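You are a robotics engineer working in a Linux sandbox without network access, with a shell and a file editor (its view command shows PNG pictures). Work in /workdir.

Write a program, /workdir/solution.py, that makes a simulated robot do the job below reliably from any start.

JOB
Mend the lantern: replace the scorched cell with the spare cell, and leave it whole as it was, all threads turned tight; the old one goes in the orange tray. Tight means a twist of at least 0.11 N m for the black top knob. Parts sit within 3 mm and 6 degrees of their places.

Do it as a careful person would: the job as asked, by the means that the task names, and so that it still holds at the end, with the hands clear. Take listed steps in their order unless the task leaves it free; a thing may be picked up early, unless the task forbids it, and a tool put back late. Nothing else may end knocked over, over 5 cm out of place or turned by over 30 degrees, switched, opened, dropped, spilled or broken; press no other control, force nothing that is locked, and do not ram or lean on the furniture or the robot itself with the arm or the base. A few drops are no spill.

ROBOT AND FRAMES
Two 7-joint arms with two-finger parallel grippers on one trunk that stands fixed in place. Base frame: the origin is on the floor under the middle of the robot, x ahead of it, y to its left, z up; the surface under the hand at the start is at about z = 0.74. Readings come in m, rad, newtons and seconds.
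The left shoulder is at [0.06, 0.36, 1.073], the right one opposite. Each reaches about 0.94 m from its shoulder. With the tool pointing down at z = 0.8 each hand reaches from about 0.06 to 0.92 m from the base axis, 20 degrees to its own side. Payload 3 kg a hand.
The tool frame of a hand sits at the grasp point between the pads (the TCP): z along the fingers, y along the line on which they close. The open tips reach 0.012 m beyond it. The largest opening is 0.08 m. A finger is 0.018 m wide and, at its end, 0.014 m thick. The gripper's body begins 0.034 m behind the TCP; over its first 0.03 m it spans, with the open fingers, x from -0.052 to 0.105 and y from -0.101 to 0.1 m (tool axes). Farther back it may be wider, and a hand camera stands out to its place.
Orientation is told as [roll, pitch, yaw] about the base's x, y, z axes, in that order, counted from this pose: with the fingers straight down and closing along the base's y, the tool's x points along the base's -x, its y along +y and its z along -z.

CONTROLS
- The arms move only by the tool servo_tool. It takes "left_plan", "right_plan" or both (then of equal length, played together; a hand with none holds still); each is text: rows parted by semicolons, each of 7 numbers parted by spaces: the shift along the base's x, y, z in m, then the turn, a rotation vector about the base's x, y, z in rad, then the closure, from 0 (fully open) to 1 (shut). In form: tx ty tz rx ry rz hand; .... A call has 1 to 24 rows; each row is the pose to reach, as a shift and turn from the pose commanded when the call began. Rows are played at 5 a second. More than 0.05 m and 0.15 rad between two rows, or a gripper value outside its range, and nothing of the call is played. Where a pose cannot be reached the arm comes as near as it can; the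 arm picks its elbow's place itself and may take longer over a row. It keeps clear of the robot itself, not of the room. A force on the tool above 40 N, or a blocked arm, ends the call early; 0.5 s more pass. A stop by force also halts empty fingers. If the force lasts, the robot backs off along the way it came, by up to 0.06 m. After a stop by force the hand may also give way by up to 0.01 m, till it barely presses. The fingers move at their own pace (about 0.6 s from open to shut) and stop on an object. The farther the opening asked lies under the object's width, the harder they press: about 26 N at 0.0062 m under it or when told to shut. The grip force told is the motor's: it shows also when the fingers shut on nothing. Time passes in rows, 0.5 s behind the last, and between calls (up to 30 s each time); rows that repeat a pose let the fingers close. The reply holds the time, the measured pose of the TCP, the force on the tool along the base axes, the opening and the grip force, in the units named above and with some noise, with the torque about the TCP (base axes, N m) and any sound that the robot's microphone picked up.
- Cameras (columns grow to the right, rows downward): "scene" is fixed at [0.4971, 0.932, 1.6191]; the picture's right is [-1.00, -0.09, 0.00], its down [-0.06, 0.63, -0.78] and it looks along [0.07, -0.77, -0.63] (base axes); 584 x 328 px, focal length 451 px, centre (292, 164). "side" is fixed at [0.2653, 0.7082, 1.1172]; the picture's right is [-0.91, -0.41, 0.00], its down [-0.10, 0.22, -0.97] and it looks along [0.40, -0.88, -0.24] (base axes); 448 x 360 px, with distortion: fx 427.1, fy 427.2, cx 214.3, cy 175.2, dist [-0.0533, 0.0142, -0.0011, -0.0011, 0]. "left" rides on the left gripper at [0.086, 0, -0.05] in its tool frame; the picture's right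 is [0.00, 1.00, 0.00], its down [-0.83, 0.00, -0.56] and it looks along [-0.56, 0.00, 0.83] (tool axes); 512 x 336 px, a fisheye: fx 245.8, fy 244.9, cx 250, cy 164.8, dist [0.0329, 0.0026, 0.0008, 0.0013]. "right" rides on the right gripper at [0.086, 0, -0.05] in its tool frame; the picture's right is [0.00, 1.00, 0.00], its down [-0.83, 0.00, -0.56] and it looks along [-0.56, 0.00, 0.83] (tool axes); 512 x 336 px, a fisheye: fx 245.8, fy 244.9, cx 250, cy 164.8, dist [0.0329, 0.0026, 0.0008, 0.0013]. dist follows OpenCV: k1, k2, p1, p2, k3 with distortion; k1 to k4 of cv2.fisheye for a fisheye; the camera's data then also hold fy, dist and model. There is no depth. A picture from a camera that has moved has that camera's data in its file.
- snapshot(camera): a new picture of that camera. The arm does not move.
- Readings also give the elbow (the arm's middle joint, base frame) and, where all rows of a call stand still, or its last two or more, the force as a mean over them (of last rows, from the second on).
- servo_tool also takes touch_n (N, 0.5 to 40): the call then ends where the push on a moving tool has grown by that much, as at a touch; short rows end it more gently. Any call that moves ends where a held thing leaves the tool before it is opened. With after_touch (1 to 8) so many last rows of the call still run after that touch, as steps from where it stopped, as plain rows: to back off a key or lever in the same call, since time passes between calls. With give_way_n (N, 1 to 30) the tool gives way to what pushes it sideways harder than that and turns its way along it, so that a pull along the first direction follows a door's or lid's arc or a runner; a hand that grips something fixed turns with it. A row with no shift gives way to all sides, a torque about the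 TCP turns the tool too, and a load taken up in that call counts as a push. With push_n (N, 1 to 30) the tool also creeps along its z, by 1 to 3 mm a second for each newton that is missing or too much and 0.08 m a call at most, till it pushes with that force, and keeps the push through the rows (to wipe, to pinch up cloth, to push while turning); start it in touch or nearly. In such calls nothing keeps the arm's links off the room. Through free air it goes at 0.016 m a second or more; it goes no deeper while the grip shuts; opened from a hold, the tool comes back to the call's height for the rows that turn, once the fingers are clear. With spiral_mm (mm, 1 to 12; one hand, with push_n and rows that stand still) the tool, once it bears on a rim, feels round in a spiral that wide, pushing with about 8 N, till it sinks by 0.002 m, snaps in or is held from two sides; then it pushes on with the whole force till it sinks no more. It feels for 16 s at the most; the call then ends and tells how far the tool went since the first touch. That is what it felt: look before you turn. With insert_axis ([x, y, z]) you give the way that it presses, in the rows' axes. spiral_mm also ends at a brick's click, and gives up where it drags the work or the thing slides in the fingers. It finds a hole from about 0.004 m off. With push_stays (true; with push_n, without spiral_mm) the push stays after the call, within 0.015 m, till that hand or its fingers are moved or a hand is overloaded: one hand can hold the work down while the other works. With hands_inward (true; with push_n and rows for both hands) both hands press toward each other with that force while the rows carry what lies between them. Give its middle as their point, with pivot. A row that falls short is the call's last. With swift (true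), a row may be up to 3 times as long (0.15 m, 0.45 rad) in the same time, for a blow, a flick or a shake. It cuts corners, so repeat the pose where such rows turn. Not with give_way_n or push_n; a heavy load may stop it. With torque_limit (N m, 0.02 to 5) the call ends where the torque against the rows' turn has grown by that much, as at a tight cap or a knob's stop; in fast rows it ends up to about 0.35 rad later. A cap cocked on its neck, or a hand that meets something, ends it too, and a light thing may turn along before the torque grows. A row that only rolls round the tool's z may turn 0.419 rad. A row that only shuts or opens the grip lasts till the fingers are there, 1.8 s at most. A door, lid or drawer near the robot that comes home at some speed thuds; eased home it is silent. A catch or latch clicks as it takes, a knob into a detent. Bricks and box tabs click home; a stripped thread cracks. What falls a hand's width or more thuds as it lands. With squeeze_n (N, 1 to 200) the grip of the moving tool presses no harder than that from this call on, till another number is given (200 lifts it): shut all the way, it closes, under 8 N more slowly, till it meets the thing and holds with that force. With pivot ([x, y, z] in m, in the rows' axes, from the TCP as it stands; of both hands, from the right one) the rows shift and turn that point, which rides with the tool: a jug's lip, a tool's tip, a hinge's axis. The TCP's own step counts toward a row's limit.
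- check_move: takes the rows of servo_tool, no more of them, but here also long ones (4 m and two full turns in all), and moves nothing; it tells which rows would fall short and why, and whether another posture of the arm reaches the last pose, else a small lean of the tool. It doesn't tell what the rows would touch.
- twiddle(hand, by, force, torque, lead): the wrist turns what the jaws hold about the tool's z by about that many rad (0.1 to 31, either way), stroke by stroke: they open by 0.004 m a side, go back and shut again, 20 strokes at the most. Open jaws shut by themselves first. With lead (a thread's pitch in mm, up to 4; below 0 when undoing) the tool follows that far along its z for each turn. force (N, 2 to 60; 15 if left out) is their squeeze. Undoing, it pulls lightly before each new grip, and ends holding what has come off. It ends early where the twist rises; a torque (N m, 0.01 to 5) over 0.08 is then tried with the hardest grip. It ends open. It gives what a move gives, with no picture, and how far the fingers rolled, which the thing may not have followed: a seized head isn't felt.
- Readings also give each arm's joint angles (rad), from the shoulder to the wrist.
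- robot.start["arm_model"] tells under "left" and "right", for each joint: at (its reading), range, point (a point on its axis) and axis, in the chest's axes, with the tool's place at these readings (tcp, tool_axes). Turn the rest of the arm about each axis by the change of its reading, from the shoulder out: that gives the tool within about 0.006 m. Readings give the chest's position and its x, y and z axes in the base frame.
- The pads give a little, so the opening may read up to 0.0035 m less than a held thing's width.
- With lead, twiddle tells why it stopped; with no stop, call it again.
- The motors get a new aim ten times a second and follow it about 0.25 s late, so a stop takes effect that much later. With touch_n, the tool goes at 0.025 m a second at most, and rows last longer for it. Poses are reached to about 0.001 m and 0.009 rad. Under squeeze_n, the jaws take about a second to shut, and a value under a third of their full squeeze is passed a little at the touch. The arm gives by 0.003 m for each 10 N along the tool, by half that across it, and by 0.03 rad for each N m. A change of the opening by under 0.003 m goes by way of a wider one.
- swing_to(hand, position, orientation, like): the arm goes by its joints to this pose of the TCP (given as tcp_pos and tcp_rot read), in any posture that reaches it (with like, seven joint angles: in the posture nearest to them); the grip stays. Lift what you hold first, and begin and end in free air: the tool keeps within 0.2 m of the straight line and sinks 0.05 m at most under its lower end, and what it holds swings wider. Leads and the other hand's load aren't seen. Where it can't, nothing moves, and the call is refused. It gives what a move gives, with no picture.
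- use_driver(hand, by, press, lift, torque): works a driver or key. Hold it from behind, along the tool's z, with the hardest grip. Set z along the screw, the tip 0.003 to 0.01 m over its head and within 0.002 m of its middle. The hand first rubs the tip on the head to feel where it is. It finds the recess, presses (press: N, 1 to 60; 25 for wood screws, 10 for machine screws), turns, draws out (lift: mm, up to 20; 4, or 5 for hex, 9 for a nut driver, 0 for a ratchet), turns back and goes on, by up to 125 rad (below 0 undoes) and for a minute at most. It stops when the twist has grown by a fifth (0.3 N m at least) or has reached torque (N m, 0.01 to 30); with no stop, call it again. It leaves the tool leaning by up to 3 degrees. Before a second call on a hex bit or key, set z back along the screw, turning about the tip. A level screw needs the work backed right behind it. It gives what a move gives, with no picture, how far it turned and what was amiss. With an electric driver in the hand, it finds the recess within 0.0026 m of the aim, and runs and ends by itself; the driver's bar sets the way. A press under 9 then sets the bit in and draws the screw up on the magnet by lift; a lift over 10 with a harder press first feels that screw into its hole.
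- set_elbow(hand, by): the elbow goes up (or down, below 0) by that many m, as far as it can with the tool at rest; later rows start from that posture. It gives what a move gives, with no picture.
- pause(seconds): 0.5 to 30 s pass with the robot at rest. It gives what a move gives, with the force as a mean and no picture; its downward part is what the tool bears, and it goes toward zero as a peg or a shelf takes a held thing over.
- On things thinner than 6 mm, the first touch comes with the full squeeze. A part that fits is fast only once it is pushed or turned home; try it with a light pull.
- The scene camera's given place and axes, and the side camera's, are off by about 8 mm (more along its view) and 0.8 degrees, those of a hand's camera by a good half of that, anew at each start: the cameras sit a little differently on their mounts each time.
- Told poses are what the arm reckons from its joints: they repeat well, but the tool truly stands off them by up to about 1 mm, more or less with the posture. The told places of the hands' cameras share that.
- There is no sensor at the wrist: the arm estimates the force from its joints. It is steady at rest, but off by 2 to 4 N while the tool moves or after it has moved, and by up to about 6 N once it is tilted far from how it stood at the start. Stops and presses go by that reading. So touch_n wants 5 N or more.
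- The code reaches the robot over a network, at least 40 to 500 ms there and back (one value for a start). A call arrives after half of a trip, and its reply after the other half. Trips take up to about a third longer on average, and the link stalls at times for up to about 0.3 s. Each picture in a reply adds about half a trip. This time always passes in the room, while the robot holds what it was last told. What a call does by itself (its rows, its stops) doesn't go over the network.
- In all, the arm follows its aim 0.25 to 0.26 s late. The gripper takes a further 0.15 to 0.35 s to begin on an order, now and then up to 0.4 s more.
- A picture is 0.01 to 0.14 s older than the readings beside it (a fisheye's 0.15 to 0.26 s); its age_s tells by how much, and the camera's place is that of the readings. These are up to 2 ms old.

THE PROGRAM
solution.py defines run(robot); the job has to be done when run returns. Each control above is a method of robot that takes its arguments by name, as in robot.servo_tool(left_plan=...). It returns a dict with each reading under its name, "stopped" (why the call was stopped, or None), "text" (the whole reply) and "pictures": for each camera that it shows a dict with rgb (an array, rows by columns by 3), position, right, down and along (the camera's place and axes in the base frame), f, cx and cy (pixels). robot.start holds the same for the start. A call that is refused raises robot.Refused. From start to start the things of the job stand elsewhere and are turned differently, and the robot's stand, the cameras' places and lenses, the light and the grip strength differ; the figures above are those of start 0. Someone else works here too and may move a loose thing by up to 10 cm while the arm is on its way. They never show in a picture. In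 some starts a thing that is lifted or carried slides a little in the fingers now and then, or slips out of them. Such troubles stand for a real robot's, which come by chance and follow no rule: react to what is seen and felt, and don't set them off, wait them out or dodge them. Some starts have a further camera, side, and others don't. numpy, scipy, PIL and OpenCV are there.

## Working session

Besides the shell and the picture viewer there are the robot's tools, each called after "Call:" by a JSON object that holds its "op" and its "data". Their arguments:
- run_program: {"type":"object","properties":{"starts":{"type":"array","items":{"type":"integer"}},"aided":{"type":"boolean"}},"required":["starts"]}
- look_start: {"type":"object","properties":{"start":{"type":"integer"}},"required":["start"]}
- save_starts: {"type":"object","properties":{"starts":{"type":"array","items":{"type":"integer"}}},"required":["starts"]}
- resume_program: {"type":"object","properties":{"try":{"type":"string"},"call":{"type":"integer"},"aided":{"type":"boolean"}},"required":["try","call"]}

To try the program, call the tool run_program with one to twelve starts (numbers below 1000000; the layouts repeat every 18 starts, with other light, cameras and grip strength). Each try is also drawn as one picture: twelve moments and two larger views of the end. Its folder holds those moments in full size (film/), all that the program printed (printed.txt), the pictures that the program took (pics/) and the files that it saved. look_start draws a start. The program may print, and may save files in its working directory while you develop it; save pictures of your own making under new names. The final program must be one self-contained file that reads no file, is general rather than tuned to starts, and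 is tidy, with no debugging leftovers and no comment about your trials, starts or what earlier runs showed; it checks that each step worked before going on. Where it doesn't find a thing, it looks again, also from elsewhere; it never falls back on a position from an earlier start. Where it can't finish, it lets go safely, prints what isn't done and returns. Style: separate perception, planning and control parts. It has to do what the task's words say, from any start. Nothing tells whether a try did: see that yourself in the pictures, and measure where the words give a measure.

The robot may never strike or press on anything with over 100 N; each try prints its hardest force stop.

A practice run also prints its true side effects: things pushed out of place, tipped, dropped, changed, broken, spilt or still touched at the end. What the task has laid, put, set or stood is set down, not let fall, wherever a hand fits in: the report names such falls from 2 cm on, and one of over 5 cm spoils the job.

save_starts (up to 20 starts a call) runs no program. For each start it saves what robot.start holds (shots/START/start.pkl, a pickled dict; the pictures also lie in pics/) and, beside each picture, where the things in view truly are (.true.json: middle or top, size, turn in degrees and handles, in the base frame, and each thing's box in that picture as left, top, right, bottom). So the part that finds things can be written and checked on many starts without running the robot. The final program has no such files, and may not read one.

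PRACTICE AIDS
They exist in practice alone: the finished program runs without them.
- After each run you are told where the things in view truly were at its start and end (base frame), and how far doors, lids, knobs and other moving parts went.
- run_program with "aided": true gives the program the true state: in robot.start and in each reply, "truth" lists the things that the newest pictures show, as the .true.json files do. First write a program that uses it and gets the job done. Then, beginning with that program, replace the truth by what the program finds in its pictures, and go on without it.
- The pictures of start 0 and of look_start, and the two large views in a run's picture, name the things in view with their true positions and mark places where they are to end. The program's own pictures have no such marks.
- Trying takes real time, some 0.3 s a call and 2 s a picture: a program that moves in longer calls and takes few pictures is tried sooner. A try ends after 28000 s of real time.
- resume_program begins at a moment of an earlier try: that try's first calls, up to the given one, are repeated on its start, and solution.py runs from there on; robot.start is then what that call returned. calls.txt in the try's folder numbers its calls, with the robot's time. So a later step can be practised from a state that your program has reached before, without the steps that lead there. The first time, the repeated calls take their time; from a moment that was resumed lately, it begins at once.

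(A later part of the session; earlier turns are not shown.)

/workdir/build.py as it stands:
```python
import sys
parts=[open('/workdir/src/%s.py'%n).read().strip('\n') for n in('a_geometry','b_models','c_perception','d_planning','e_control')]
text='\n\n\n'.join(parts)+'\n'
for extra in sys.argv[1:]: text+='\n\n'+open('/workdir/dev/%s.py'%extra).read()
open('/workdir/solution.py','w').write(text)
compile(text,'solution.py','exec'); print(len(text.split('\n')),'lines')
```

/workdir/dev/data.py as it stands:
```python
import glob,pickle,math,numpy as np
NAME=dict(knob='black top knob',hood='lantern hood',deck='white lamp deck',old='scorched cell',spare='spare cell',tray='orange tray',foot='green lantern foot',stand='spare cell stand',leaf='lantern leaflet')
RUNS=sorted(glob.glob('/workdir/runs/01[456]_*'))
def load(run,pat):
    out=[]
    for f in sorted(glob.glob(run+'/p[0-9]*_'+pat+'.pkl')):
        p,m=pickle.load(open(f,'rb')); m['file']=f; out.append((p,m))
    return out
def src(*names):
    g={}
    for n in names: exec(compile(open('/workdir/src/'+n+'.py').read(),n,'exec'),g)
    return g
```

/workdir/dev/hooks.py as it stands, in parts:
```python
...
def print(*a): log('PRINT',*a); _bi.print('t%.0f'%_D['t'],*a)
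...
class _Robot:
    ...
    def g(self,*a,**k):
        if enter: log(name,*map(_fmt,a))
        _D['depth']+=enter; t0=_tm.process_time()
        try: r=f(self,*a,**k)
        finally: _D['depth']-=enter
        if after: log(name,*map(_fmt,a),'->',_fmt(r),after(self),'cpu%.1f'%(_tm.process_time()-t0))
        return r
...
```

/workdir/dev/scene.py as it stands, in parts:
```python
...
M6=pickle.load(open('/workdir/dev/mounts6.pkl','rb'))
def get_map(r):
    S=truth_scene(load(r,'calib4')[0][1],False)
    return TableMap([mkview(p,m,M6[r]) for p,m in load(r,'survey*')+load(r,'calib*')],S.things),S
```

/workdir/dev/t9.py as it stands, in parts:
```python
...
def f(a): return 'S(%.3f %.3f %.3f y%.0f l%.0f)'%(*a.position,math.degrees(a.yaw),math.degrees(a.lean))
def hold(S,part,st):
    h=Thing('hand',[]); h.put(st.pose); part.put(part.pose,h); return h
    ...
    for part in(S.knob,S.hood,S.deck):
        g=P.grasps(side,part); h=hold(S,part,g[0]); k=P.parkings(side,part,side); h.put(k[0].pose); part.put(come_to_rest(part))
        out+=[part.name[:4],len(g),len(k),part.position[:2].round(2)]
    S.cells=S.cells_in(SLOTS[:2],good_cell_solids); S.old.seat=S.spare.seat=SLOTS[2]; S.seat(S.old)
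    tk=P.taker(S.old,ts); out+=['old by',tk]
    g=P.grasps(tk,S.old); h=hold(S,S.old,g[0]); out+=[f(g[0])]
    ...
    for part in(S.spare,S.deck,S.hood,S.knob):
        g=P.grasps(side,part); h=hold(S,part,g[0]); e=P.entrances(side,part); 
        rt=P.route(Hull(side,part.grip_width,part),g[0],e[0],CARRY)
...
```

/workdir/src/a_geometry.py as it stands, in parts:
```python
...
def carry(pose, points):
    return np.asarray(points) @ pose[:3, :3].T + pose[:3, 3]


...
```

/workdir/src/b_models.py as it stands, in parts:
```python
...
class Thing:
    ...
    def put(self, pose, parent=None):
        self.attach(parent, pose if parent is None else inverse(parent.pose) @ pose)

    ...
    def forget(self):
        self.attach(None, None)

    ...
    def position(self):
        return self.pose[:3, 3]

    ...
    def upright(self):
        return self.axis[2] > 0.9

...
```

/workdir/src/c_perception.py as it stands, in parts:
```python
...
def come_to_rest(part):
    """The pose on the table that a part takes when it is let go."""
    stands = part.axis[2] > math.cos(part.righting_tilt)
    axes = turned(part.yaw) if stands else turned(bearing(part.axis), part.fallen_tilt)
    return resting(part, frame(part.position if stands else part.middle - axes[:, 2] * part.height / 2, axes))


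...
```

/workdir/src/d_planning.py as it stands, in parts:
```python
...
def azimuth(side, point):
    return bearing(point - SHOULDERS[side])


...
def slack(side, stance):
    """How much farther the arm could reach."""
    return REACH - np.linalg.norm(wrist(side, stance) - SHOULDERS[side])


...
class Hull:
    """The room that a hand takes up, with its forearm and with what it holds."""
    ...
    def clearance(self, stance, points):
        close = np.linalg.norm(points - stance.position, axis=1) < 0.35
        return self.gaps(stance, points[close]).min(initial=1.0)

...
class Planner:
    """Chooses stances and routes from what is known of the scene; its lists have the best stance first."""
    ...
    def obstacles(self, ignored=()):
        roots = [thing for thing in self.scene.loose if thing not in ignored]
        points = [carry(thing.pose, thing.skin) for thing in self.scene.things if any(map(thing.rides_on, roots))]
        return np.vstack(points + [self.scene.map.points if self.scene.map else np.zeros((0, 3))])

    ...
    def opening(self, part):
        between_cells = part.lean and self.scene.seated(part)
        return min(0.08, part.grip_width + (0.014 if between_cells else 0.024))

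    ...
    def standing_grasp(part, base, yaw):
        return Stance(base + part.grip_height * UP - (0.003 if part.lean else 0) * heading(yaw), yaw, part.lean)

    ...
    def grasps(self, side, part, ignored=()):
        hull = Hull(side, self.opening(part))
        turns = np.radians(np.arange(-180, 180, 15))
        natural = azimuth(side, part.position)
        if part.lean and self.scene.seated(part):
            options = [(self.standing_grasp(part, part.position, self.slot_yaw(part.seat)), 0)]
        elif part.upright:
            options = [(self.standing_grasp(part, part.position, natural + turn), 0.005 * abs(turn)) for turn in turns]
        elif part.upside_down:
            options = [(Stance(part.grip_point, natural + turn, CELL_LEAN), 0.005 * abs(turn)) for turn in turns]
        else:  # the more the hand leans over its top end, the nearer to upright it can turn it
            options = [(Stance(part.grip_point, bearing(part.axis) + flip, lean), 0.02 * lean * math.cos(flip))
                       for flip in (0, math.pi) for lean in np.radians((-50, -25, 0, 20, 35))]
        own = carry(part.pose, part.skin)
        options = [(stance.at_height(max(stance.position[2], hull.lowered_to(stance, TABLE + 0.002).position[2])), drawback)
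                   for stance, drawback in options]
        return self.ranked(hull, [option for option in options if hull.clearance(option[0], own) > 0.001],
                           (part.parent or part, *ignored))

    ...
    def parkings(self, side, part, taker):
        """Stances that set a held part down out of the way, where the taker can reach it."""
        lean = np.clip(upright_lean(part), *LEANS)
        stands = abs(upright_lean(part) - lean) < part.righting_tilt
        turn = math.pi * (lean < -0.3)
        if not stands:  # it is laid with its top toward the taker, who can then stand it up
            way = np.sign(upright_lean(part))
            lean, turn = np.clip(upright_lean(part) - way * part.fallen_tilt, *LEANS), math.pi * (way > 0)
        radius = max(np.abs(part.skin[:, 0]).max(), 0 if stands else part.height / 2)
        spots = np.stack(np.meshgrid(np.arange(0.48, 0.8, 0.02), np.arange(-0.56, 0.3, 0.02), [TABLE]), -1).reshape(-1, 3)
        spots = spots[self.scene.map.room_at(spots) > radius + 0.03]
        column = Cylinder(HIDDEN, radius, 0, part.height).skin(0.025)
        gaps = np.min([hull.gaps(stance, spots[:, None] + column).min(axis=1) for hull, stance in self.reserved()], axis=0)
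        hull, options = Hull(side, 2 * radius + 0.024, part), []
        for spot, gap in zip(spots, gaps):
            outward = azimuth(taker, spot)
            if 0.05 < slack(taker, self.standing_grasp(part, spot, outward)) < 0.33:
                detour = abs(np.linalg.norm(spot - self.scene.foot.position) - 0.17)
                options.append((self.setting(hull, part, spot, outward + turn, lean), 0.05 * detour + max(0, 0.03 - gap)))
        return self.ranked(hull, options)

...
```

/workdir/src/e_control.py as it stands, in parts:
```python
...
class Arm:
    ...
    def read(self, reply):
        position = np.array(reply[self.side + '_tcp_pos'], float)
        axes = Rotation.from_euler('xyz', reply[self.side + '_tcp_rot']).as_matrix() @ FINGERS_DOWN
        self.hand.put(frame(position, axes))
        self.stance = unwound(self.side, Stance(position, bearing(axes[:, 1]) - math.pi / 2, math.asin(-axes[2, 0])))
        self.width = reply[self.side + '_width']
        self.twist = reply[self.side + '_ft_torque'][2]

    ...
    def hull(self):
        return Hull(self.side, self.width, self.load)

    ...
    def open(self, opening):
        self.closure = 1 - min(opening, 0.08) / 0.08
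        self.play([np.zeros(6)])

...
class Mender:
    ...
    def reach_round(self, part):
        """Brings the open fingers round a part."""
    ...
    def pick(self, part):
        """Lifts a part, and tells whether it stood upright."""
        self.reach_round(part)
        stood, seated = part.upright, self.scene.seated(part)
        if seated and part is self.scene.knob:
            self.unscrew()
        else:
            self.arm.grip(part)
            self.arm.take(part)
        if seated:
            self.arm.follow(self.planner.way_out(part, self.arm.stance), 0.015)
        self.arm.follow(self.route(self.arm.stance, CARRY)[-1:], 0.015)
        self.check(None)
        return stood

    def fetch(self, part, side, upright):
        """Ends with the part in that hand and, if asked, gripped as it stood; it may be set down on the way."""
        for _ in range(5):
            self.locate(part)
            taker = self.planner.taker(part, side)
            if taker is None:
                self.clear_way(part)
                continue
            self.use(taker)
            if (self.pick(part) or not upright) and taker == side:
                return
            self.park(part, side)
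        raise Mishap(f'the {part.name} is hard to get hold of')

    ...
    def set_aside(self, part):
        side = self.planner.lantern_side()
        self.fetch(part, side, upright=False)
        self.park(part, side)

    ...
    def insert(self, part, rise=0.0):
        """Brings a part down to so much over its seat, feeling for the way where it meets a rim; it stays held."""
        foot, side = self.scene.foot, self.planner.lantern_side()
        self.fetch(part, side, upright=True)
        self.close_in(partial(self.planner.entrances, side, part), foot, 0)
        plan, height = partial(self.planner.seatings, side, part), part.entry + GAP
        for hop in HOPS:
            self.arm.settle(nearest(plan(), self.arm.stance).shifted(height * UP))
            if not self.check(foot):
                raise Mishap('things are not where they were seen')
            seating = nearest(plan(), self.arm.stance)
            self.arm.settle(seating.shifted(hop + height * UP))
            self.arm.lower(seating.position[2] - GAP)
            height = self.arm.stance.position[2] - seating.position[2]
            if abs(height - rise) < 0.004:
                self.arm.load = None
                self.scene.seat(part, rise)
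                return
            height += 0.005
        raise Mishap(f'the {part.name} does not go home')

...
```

```bash
cd /workdir/dev && cat > t10.py <<'EOF'
from scene import *
done=set()
for r in RUNS:
    n=int(r.split('start')[1])%18
    if n in done or r not in M6: continue
    done.add(n)
    mp,S=get_map(r); S.map=mp; P=Planner(S)
    for p in(S.knob,S.hood,S.deck): p.forget()
    part=S.spare; hull=Hull('right',P.opening(part)); out=[]
    lant=np.vstack([carry(t.pose,t.skin) for t in [S.foot]+S.cells])
    for turn in np.radians(np.arange(-120,121,20)):
        st=P.standing_grasp(part,part.position,azimuth('right',part.position)+turn)
        out.append('%2.0f/%2.0f%s'%(1e3*min(.099,hull.clearance(st,lant)),1e3*min(.099,hull.clearance(st,mp.points)),'x' if slack('right',st)<0 else ' '))
    print('L%2d'%n,S.foot.position[:2].round(2),part.position[:2].round(2),len(P.grasps('right',part)),len(P.grasps('left',part)),' '.join(out))
EOF
OMP_NUM_THREADS=1 timeout 550 python t10.py
```

```text
L 0 [ 0.55 -0.11] [0.67 0.  ] 11 16 50/99  45/99  43/99  35/99  21/99   2/99  -12/99  -16/99  -6/93  20/81  25/78  39/65  45/55 
L 9 [ 0.81 -0.16] [ 0.82 -0.39] 12 0 79/ 0x 64/ 0x 65/ 9  68/25  83/10  85/ 8  95/ 9  99/ 9  99/16  99/29  99/11  99/ 0x 99/ 0x
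L 1 [ 0.8  -0.16] [ 0.58 -0.27] 21 9 99/74  99/92  99/99  99/99  99/99  99/99  99/99  99/99  99/99  99/99  99/86  99/74  99/80 
L10 [ 0.67 -0.23] [ 0.76 -0.28] 2 0  0/ 0   0/ 0   0/ 9   0/26   0/48   0/54   0/64   0/55   0/48   6/24  26/ 6  46/ 0  55/ 0 
L11 [ 0.67 -0.03] [ 0.72 -0.11] 7 1  0/23   0/36   0/57   0/79   0/82   0/60   0/40   8/43  30/33  38/18  48/17  56/20  50/11 
L12 [ 0.65 -0.17] [ 0.78 -0.26] 13 0 29/71x 14/79  23/83   8/73   0/68  14/54  28/34  16/31  31/17  42/ 6  69/ 6  99/ 6  99/13x
L13 [ 0.75 -0.03] [ 0.76 -0.19] 14 0  1/41   1/43   3/40  19/32  18/29  30/26  40/26  61/ 9  93/ 7  99/ 6  99/ 9  99/11  93/23 
L14 [ 0.68 -0.17] [ 0.55 -0.3 ] 21 9 28/76  41/96  36/99  51/99  61/99  87/99  99/99  99/99  99/99  99/84  99/62  77/64  56/57 
L 2 [ 0.71 -0.14] [ 0.79 -0.26] 13 0 11/ 8x 17/14   2/20   0/15   2/ 9  16/ 7   9/ 7  23/ 7  34/ 7  58/11  90/15  99/10  99/ 6x
L 3 [ 0.7  -0.16] [ 0.83 -0.19] 3 0 13/25x  0/35x  0/50   0/74   0/92   0/99   0/99   4/90   0/69  10/45  33/32  59/24x 74/15x
L 4 [ 0.68 -0.16] [ 0.8  -0.14] 0 0 26/ 0x  5/ 0x  0/ 0   0/10   0/27   0/32   0/32   0/15   0/ 6   0/ 0  10/ 0  26/ 0x 57/ 0x
L 6 [ 0.67 -0.04] [ 0.66 -0.38] 21 0 99/ 6  99/10  99/19  99/26  99/29  99/33  99/42  99/51  99/55  99/48  99/38  99/31  99/28 
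L 7 [ 0.75 -0.12] [ 0.76 -0.26] 11 0  0/57   0/56   0/69   8/60   0/55   6/39  24/31  51/18  76/12  85/ 6  95/ 6  88/ 9  78/21 
L 8 [ 0.77 -0.21] [ 0.76 -0.31] 9 0  0/ 7   0/ 7   0/ 8   0/10   0/17   0/23  10/20  31/14  47/ 8  56/ 7  63/ 7  55/ 8  46/ 7 
L15 [ 0.62 -0.26] [ 0.65 -0.38] 14 0  3/29   0/31   0/34   0/42   0/52   0/59   0/52  18/42  40/34  67/31  76/29  86/21  83/ 9 
L16 [ 0.67 -0.32] [ 0.7  -0.15] 18 9 95/99  85/99  79/99  68/99  44/99  37/99  25/99  12/99  12/99  12/90  14/84  32/80  29/63 
L17 [ 0.72 -0.2 ] [ 0.78 -0.28] 3 0  0/ 0x  0/ 2   0/10   0/28   0/39   0/31   0/21   0/14  11/ 7  34/ 6  48/ 6  58/ 0  66/ 1x
L 5 [ 0.7  -0.11] [ 0.75 -0.47] 14 0 99/ 2  99/ 0  99/ 7  99/ 6  99/ 9  99/18  99/31  99/40  99/42  99/46  99/43  99/20  99/ 3 
```

```bash
cd /workdir && python - <<'EOF'
p='src/d_planning.py'; s=open(p).read()
s=s.replace("""        elif part.upright:
            options = [(self.standing_grasp(part, part.position, natural + turn), 0.005 * abs(turn)) for turn in turns]
""","""        elif part.upright:  # without its own lean it has to be set down and taken again
            options = [(self.standing_grasp(part, part.position, natural + turn)._replace(lean=lean),
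                        0.005 * abs(turn) + 0.028 * (lean != part.lean)) for turn in turns for lean in {part.lean, 0}]
""")
s=s.replace("""        hull, options = Hull(side, 2 * radius + 0.024, part), []
        for spot, gap in zip(spots, gaps):
            outward = azimuth(taker, spot)
            if 0.05 < slack(taker, self.standing_grasp(part, spot, outward)) < 0.33:
                detour""","""        hull, takers_hull = Hull(side, 2 * radius + 0.024, part), Hull(taker, 2 * radius + 0.024)
        points, options = self.obstacles(), []
        for spot, gap in zip(spots, gaps):
            outward = azimuth(taker, spot)
            grasp = self.standing_grasp(part, spot, outward)
            if 0.05 < slack(taker, grasp) < 0.33:
                gap = min(gap, takers_hull.clearance(grasp, points))
                detour""")
open(p,'w').write(s)
p='src/e_control.py'; s=open(p).read()
s=s.replace('''        """Lifts a part, and tells whether it stood upright."""
        self.reach_round(part)
        stood, seated = part.upright, self.scene.seated(part)
''','''        """Lifts a part, and tells whether it has the grip that puts it into the lantern."""
        self.reach_round(part)
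        proper = part.upright and abs(self.arm.stance.lean - part.lean) < 0.1
        seated = self.scene.seated(part)
''').replace("        return stood\n","        return proper\n")
s=s.replace('''    def fetch(self, part, side, upright):
        """Ends with the part in that hand and, if asked, gripped as it stood; it may be set down on the way."""''','''    def fetch(self, part, side, proper):
        """Ends with the part in that hand and, if asked, in its proper grip; it may be set down on the way."""''')
s=s.replace("or not upright) and","or not proper) and").replace("upright=False","proper=False").replace("upright=True","proper=True")
open(p,'w').write(s)
p='dev/t9.py'; s=open(p).read()
s=s.replace("        g=P.grasps(side,part); h=hold(S,part,g[0]); e=","""        g=P.grasps(side,part)
        if g[0].lean!=part.lean:
            h=hold(S,part,g[0]); k=P.parkings(side,part,side); h.put(k[0].pose); part.put(come_to_rest(part)); out+=['REPARK',f(g[0]),part.position[:2].round(2)]; g=P.grasps(side,part); out+=[f(g[0])]
        h=hold(S,part,g[0]); e=""")
open(p,'w').write(s)
EOF
cd dev; OMP_NUM_THREADS=1 timeout 550 python t9.py | sed 's/knob 21.*old by/old by/'
```

```text
L0 right left foot [ 0.55 -0.11] old by left S(0.534 -0.096 0.805 y-52 l35) lay 33 S(0.816 0.177 0.780 y-194 l-25) True spar 29 1 z0.85 lamp 21 2 z0.91 hood 21 2 z0.98 knob 21 1 z0.90 3.4s
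L9 right right foot [ 0.81 -0.16] old by right S(0.788 -0.172 0.805 y31 l35) lay 11 S(0.814 0.071 0.773 y189 l-35) True spar 30 1 z0.84 lamp 21 2 z0.91 hood 21 2 z0.98 knob 21 1 z0.90 3.4s
L1 right right foot [ 0.8  -0.16] old by right S(0.783 -0.163 0.805 y15 l35) lay 21 S(0.808 0.039 0.780 y167 l-25) True spar 20 1 z0.86 lamp 21 2 z0.91 hood 21 2 z0.98 knob 21 1 z0.90 3.0s
L10 right right foot [ 0.67 -0.23] old by right S(0.650 -0.223 0.805 y-11 l35) lay 24 S(0.813 -0.027 0.769 y183 l-40) True spar 18 1 z0.94 lamp 21 2 z0.91 hood 21 2 z0.98 knob 21 1 z0.90 3.0s
L11 right left foot [ 0.67 -0.03] old by left S(0.647 -0.028 0.805 y-3 l35) lay 21 S(0.816 0.177 0.780 y-194 l-25) True spar 20 1 z0.89 lamp 21 2 z0.91 hood 21 2 z0.98 knob 21 1 z0.90 3.2s
L12 right right foot [ 0.65 -0.17] old by right S(0.627 -0.175 0.805 y22 l35) lay 10 S(0.840 -0.093 0.780 y158 l-25) True spar 34 1 z0.89 lamp 21 2 z0.91 hood 21 2 z0.98 knob 21 1 z0.90 3.3s
L13 right left foot [ 0.75 -0.03] old by left S(0.734 -0.045 0.805 y34 l35) lay 32 S(0.816 0.177 0.780 y-194 l-25) True spar 37 1 z0.84 lamp 21 2 z0.91 hood 21 2 z0.98 knob 21 1 z0.90 3.4s
L14 right right foot [ 0.68 -0.17] old by right S(0.672 -0.185 0.805 y63 l35) lay 11 S(0.814 0.071 0.773 y189 l-35) True spar 15 1 z0.87 lamp 21 2 z0.91 hood 21 2 z0.98 knob 21 1 z0.90 3.1s
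L2 right left foot [ 0.71 -0.14] old by left S(0.689 -0.129 0.805 y-35 l35) lay 33 S(0.816 0.177 0.780 y-194 l-25) True spar 31 1 z0.94 lamp 21 2 z0.91 hood 21 2 z0.98 knob 21 1 z0.90 3.2s
L3 right left foot [ 0.7  -0.16] old by left S(0.693 -0.142 0.805 y-56 l35) lay 11 S(0.863 0.025 0.769 y-182 l-40) True spar 24 1 z0.90 lamp 21 2 z0.91 hood 21 2 z0.98 knob 21 1 z0.90 3.5s
L4 right left foot [ 0.68 -0.16] old by left S(0.664 -0.148 0.805 y-23 l35) lay 33 S(0.816 0.177 0.780 y-194 l-25) True REPARK S(0.802 -0.143 0.791 y31 l0) [ 0.64 -0.32] S(0.637 -0.320 0.791 y4 l35) spar 42 1 z0.84 lamp 21 2 z0.91 hood 21 2 z0.98 knob 21 1 z0.90 4.2s
L6 right left foot [ 0.67 -0.04] old by left S(0.670 -0.020 0.805 y-79 l35) lay 27 S(0.813 0.123 0.769 y-177 l-40) True spar 42 1 z0.94 lamp 21 2 z0.91 hood 21 2 z0.98 knob 21 1 z0.90 3.2s
L7 right right foot [ 0.75 -0.12] old by right S(0.735 -0.118 0.805 y-14 l35) lay 11 S(0.814 0.071 0.773 y189 l-35) True spar 32 1 z0.85 lamp 21 2 z0.91 hood 21 2 z0.98 knob 21 1 z0.90 3.1s
L8 right right foot [ 0.77 -0.21] old by right S(0.751 -0.210 0.805 y14 l35) lay 20 S(0.815 0.028 0.776 y167 l-30) True spar 20 1 z0.84 lamp 21 2 z0.91 hood 21 2 z0.98 knob 21 1 z0.90 3.2s
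L15 right right foot [ 0.62 -0.26] old by right S(0.600 -0.259 0.805 y4 l35) lay 25 S(0.813 -0.261 0.780 y-91 l-25) True spar 35 1 z0.84 lamp 21 2 z0.91 hood 21 2 z0.98 knob 21 1 z0.90 3.0s
L16 right right foot [ 0.67 -0.32] old by right S(0.655 -0.334 0.805 y29 l35) lay 24 S(0.813 -0.027 0.769 y183 l-40) True spar 39 1 z0.89 lamp 21 2 z0.91 hood 21 2 z0.98 knob 21 1 z0.90 3.1s
L17 right right foot [ 0.72 -0.2 ] old by right S(0.697 -0.205 0.805 y21 l35) lay 11 S(0.814 0.071 0.773 y189 l-35) True spar 17 1 z0.85 lamp 21 2 z0.91 hood 21 2 z0.98 knob 21 1 z0.90 3.3s
L5 right right foot [ 0.7  -0.11] old by right S(0.691 -0.095 0.805 y-51 l35) lay 11 S(0.814 0.071 0.773 y189 l-35) True spar 35 1 z0.90 lamp 21 2 z0.91 hood 21 2 z0.98 knob 21 1 z0.90 3.1s
```

```bash
cd /workdir && python build.py hooks
```

```text
1867 lines
```

Call:
{"op": "run_program", "data": {"starts": [0,4,5,9,15,6], "aided": true}}

```text
start 0: the program ran to its end; ended at 948 s after 778 calls; force stops 0; side effects: none; picture: runs/018_start0/film.png
truly, at the start (base frame, m): green lantern foot middle [0.567, -0.096, 0.806], turned -142.0 degrees; spare cell middle [0.67, 0.0, 0.772], turned -13.0 degrees; lantern hood middle [0.546, -0.113, 0.809], turned -142.0 degrees; black top knob middle [0.546, -0.113, 0.874], turned -142.0 degrees; scrap top [0.83, 0.174, 0.744], turned -90.0 degrees; spare cell stand middle [0.73, -0.276, 0.752], turned -90.0 degrees; orange tray middle [0.83, 0.174, 0.754], turned -90.0 degrees
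truly, at the end (base frame, m): green lantern foot middle [0.537, -0.092, 0.806], turned -109.0 degrees; spare cell middle [0.513, -0.111, 0.786], turned -3.0 degrees; lantern hood middle [0.528, -0.116, 0.809], turned -110.0 degrees; black top knob middle [0.529, -0.116, 0.874], turned -42.0 degrees; scorched cell middle [0.837, 0.172, 0.753], turned 77.0 degrees; scrap top [0.83, 0.174, 0.744], turned -90.0 degrees
t948 The lantern is mended.

start 4: the program ran to its end; ended at 878 s after 580 calls; force stops 0; side effects: none; picture: runs/018_start4/film.png
truly, at the start (base frame, m): green lantern foot middle [0.693, -0.132, 0.806], turned -113.0 degrees; spare cell middle [0.805, -0.141, 0.772], turned 96.0 degrees; lantern hood middle [0.683, -0.156, 0.809], turned -113.0 degrees; black top knob middle [0.683, -0.156, 0.874], turned -113.0 degrees; scrap top [0.83, 0.174, 0.744], turned -90.0 degrees; orange tray middle [0.83, 0.174, 0.754], turned -90.0 degrees; spare cell stand middle [0.73, -0.276, 0.752], turned -90.0 degrees
truly, at the end (base frame, m): green lantern foot middle [0.687, -0.143, 0.806], turned -113.0 degrees; spare cell middle [0.661, -0.16, 0.786], turned 47.0 degrees; lantern hood middle [0.677, -0.167, 0.809], turned -113.0 degrees; black top knob middle [0.676, -0.167, 0.874], turned -23.0 degrees; scorched cell middle [0.833, 0.174, 0.753], turned 77.0 degrees; scrap top [0.83, 0.174, 0.744], turned -90.0 degrees
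t475 Trouble: the spare cell has slipped out of the fingers.
t878 The lantern is mended.

start 5: the program ran to its end; ended at 762 s after 526 calls; force stops 0; side effects: none; picture: runs/018_start5/film.png
truly, at the start (base frame, m): green lantern foot middle [0.724, -0.094, 0.806], turned -141.0 degrees; spare cell middle [0.748, -0.474, 0.772], turned 117.0 degrees; lantern hood middle [0.704, -0.11, 0.809], turned -141.0 degrees; black top knob middle [0.704, -0.11, 0.874], turned -141.0 degrees; scrap top [0.83, 0.074, 0.744], turned -90.0 degrees; orange tray middle [0.83, 0.074, 0.754], turned -90.0 degrees; spare cell stand middle [0.73, -0.376, 0.752], turned -90.0 degrees; lantern leaflet middle [0.938, -0.276, 0.873], turned -95.0 degrees
truly, at the end (base frame, m): green lantern foot middle [0.703, -0.09, 0.806], turned -118.0 degrees; spare cell middle [0.676, -0.105, 0.786], turned 99.0 degrees; lantern hood middle [0.69, -0.114, 0.809], turned -121.0 degrees; black top knob middle [0.691, -0.113, 0.874], turned -33.0 degrees; scorched cell middle [0.832, 0.075, 0.753], turned 100.0 degrees; scrap top [0.83, 0.074, 0.744], turned -90.0 degrees; copper link middle [0.505, 0.65, 0.745], turned -90.0 degrees; black terminal lug middle [0.58, 0.654, 0.76], turned -90.0 degrees
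t762 The lantern is mended.

start 9: the program ran to its end; ended at 717 s after 548 calls; force stops 0; side effects: none; picture: runs/018_start9/film.png
truly, at the start (base frame, m): green lantern foot middle [0.792, -0.139, 0.806], turned -59.0 degrees; spare cell middle [0.823, -0.388, 0.772], turned 135.0 degrees; lantern hood middle [0.805, -0.161, 0.809], turned -59.0 degrees; black top knob middle [0.805, -0.161, 0.874], turned -59.0 degrees; scrap top [0.83, 0.074, 0.744], turned -90.0 degrees; orange tray middle [0.83, 0.074, 0.754], turned -90.0 degrees
truly, at the end (base frame, m): green lantern foot middle [0.835, -0.149, 0.806], turned -140.0 degrees; spare cell middle [0.805, -0.154, 0.786], turned 28.0 degrees; lantern hood middle [0.816, -0.167, 0.809], turned -139.0 degrees; black top knob middle [0.816, -0.166, 0.874], turned 66.0 degrees; scorched cell middle [0.835, 0.074, 0.753], turned 99.0 degrees; scrap top [0.83, 0.074, 0.744], turned -90.0 degrees; copper link middle [0.505, 0.65, 0.745], turned -90.0 degrees; black terminal lug middle [0.58, 0.654, 0.76], turned -90.0 degrees
t717 The lantern is mended.

start 15: the program ran to its end; ended at 725 s after 530 calls; force stops 0; side effects: none; picture: runs/018_start15/film.png
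truly, at the start (base frame, m): green lantern foot middle [0.618, -0.232, 0.806], turned -86.0 degrees; spare cell middle [0.651, -0.385, 0.772], turned 28.0 degrees; lantern hood middle [0.62, -0.258, 0.809], turned -86.0 degrees; black top knob middle [0.62, -0.258, 0.874], turned -86.0 degrees; scrap top [0.813, -0.246, 0.744], turned -83.0 degrees; spare cell stand middle [0.73, -0.426, 0.752], turned -90.0 degrees
truly, at the end (base frame, m): green lantern foot middle [0.643, -0.231, 0.806], turned -140.0 degrees; spare cell middle [0.613, -0.234, 0.786], turned -51.0 degrees; lantern hood middle [0.624, -0.246, 0.809], turned -141.0 degrees; black top knob middle [0.623, -0.247, 0.874], turned -2.0 degrees; scorched cell middle [0.813, -0.238, 0.753], turned 179.0 degrees; scrap top [0.813, -0.246, 0.744], turned -83.0 degrees; copper link middle [0.505, 0.6, 0.745], turned -90.0 degrees; black terminal lug middle [0.58, 0.604, 0.76], turned -90.0 degrees
t725 The lantern is mended.

start 6: the program ran to its end; ended at 813 s after 546 calls; force stops 0; side effects: none; picture: runs/018_start6/film.png
truly, at the start (base frame, m): green lantern foot middle [0.699, -0.035, 0.806], turned -169.0 degrees; spare cell middle [0.659, -0.384, 0.772], turned 90.0 degrees; lantern hood middle [0.673, -0.04, 0.809], turned -169.0 degrees; black top knob middle [0.673, -0.04, 0.874], turned -169.0 degrees; scrap top [0.83, 0.124, 0.744], turned -90.0 degrees; spare cell stand middle [0.73, -0.326, 0.752], turned -90.0 degrees
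truly, at the end (base frame, m): green lantern foot middle [0.681, -0.021, 0.806], turned -122.0 degrees; spare cell middle [0.652, -0.033, 0.786], turned 61.0 degrees; lantern hood middle [0.666, -0.043, 0.809], turned -125.0 degrees; black top knob middle [0.667, -0.043, 0.874], turned -24.0 degrees; scorched cell middle [0.835, 0.124, 0.753], turned 93.0 degrees; scrap top [0.83, 0.124, 0.744], turned -90.0 degrees
t812 The lantern is mended.
```

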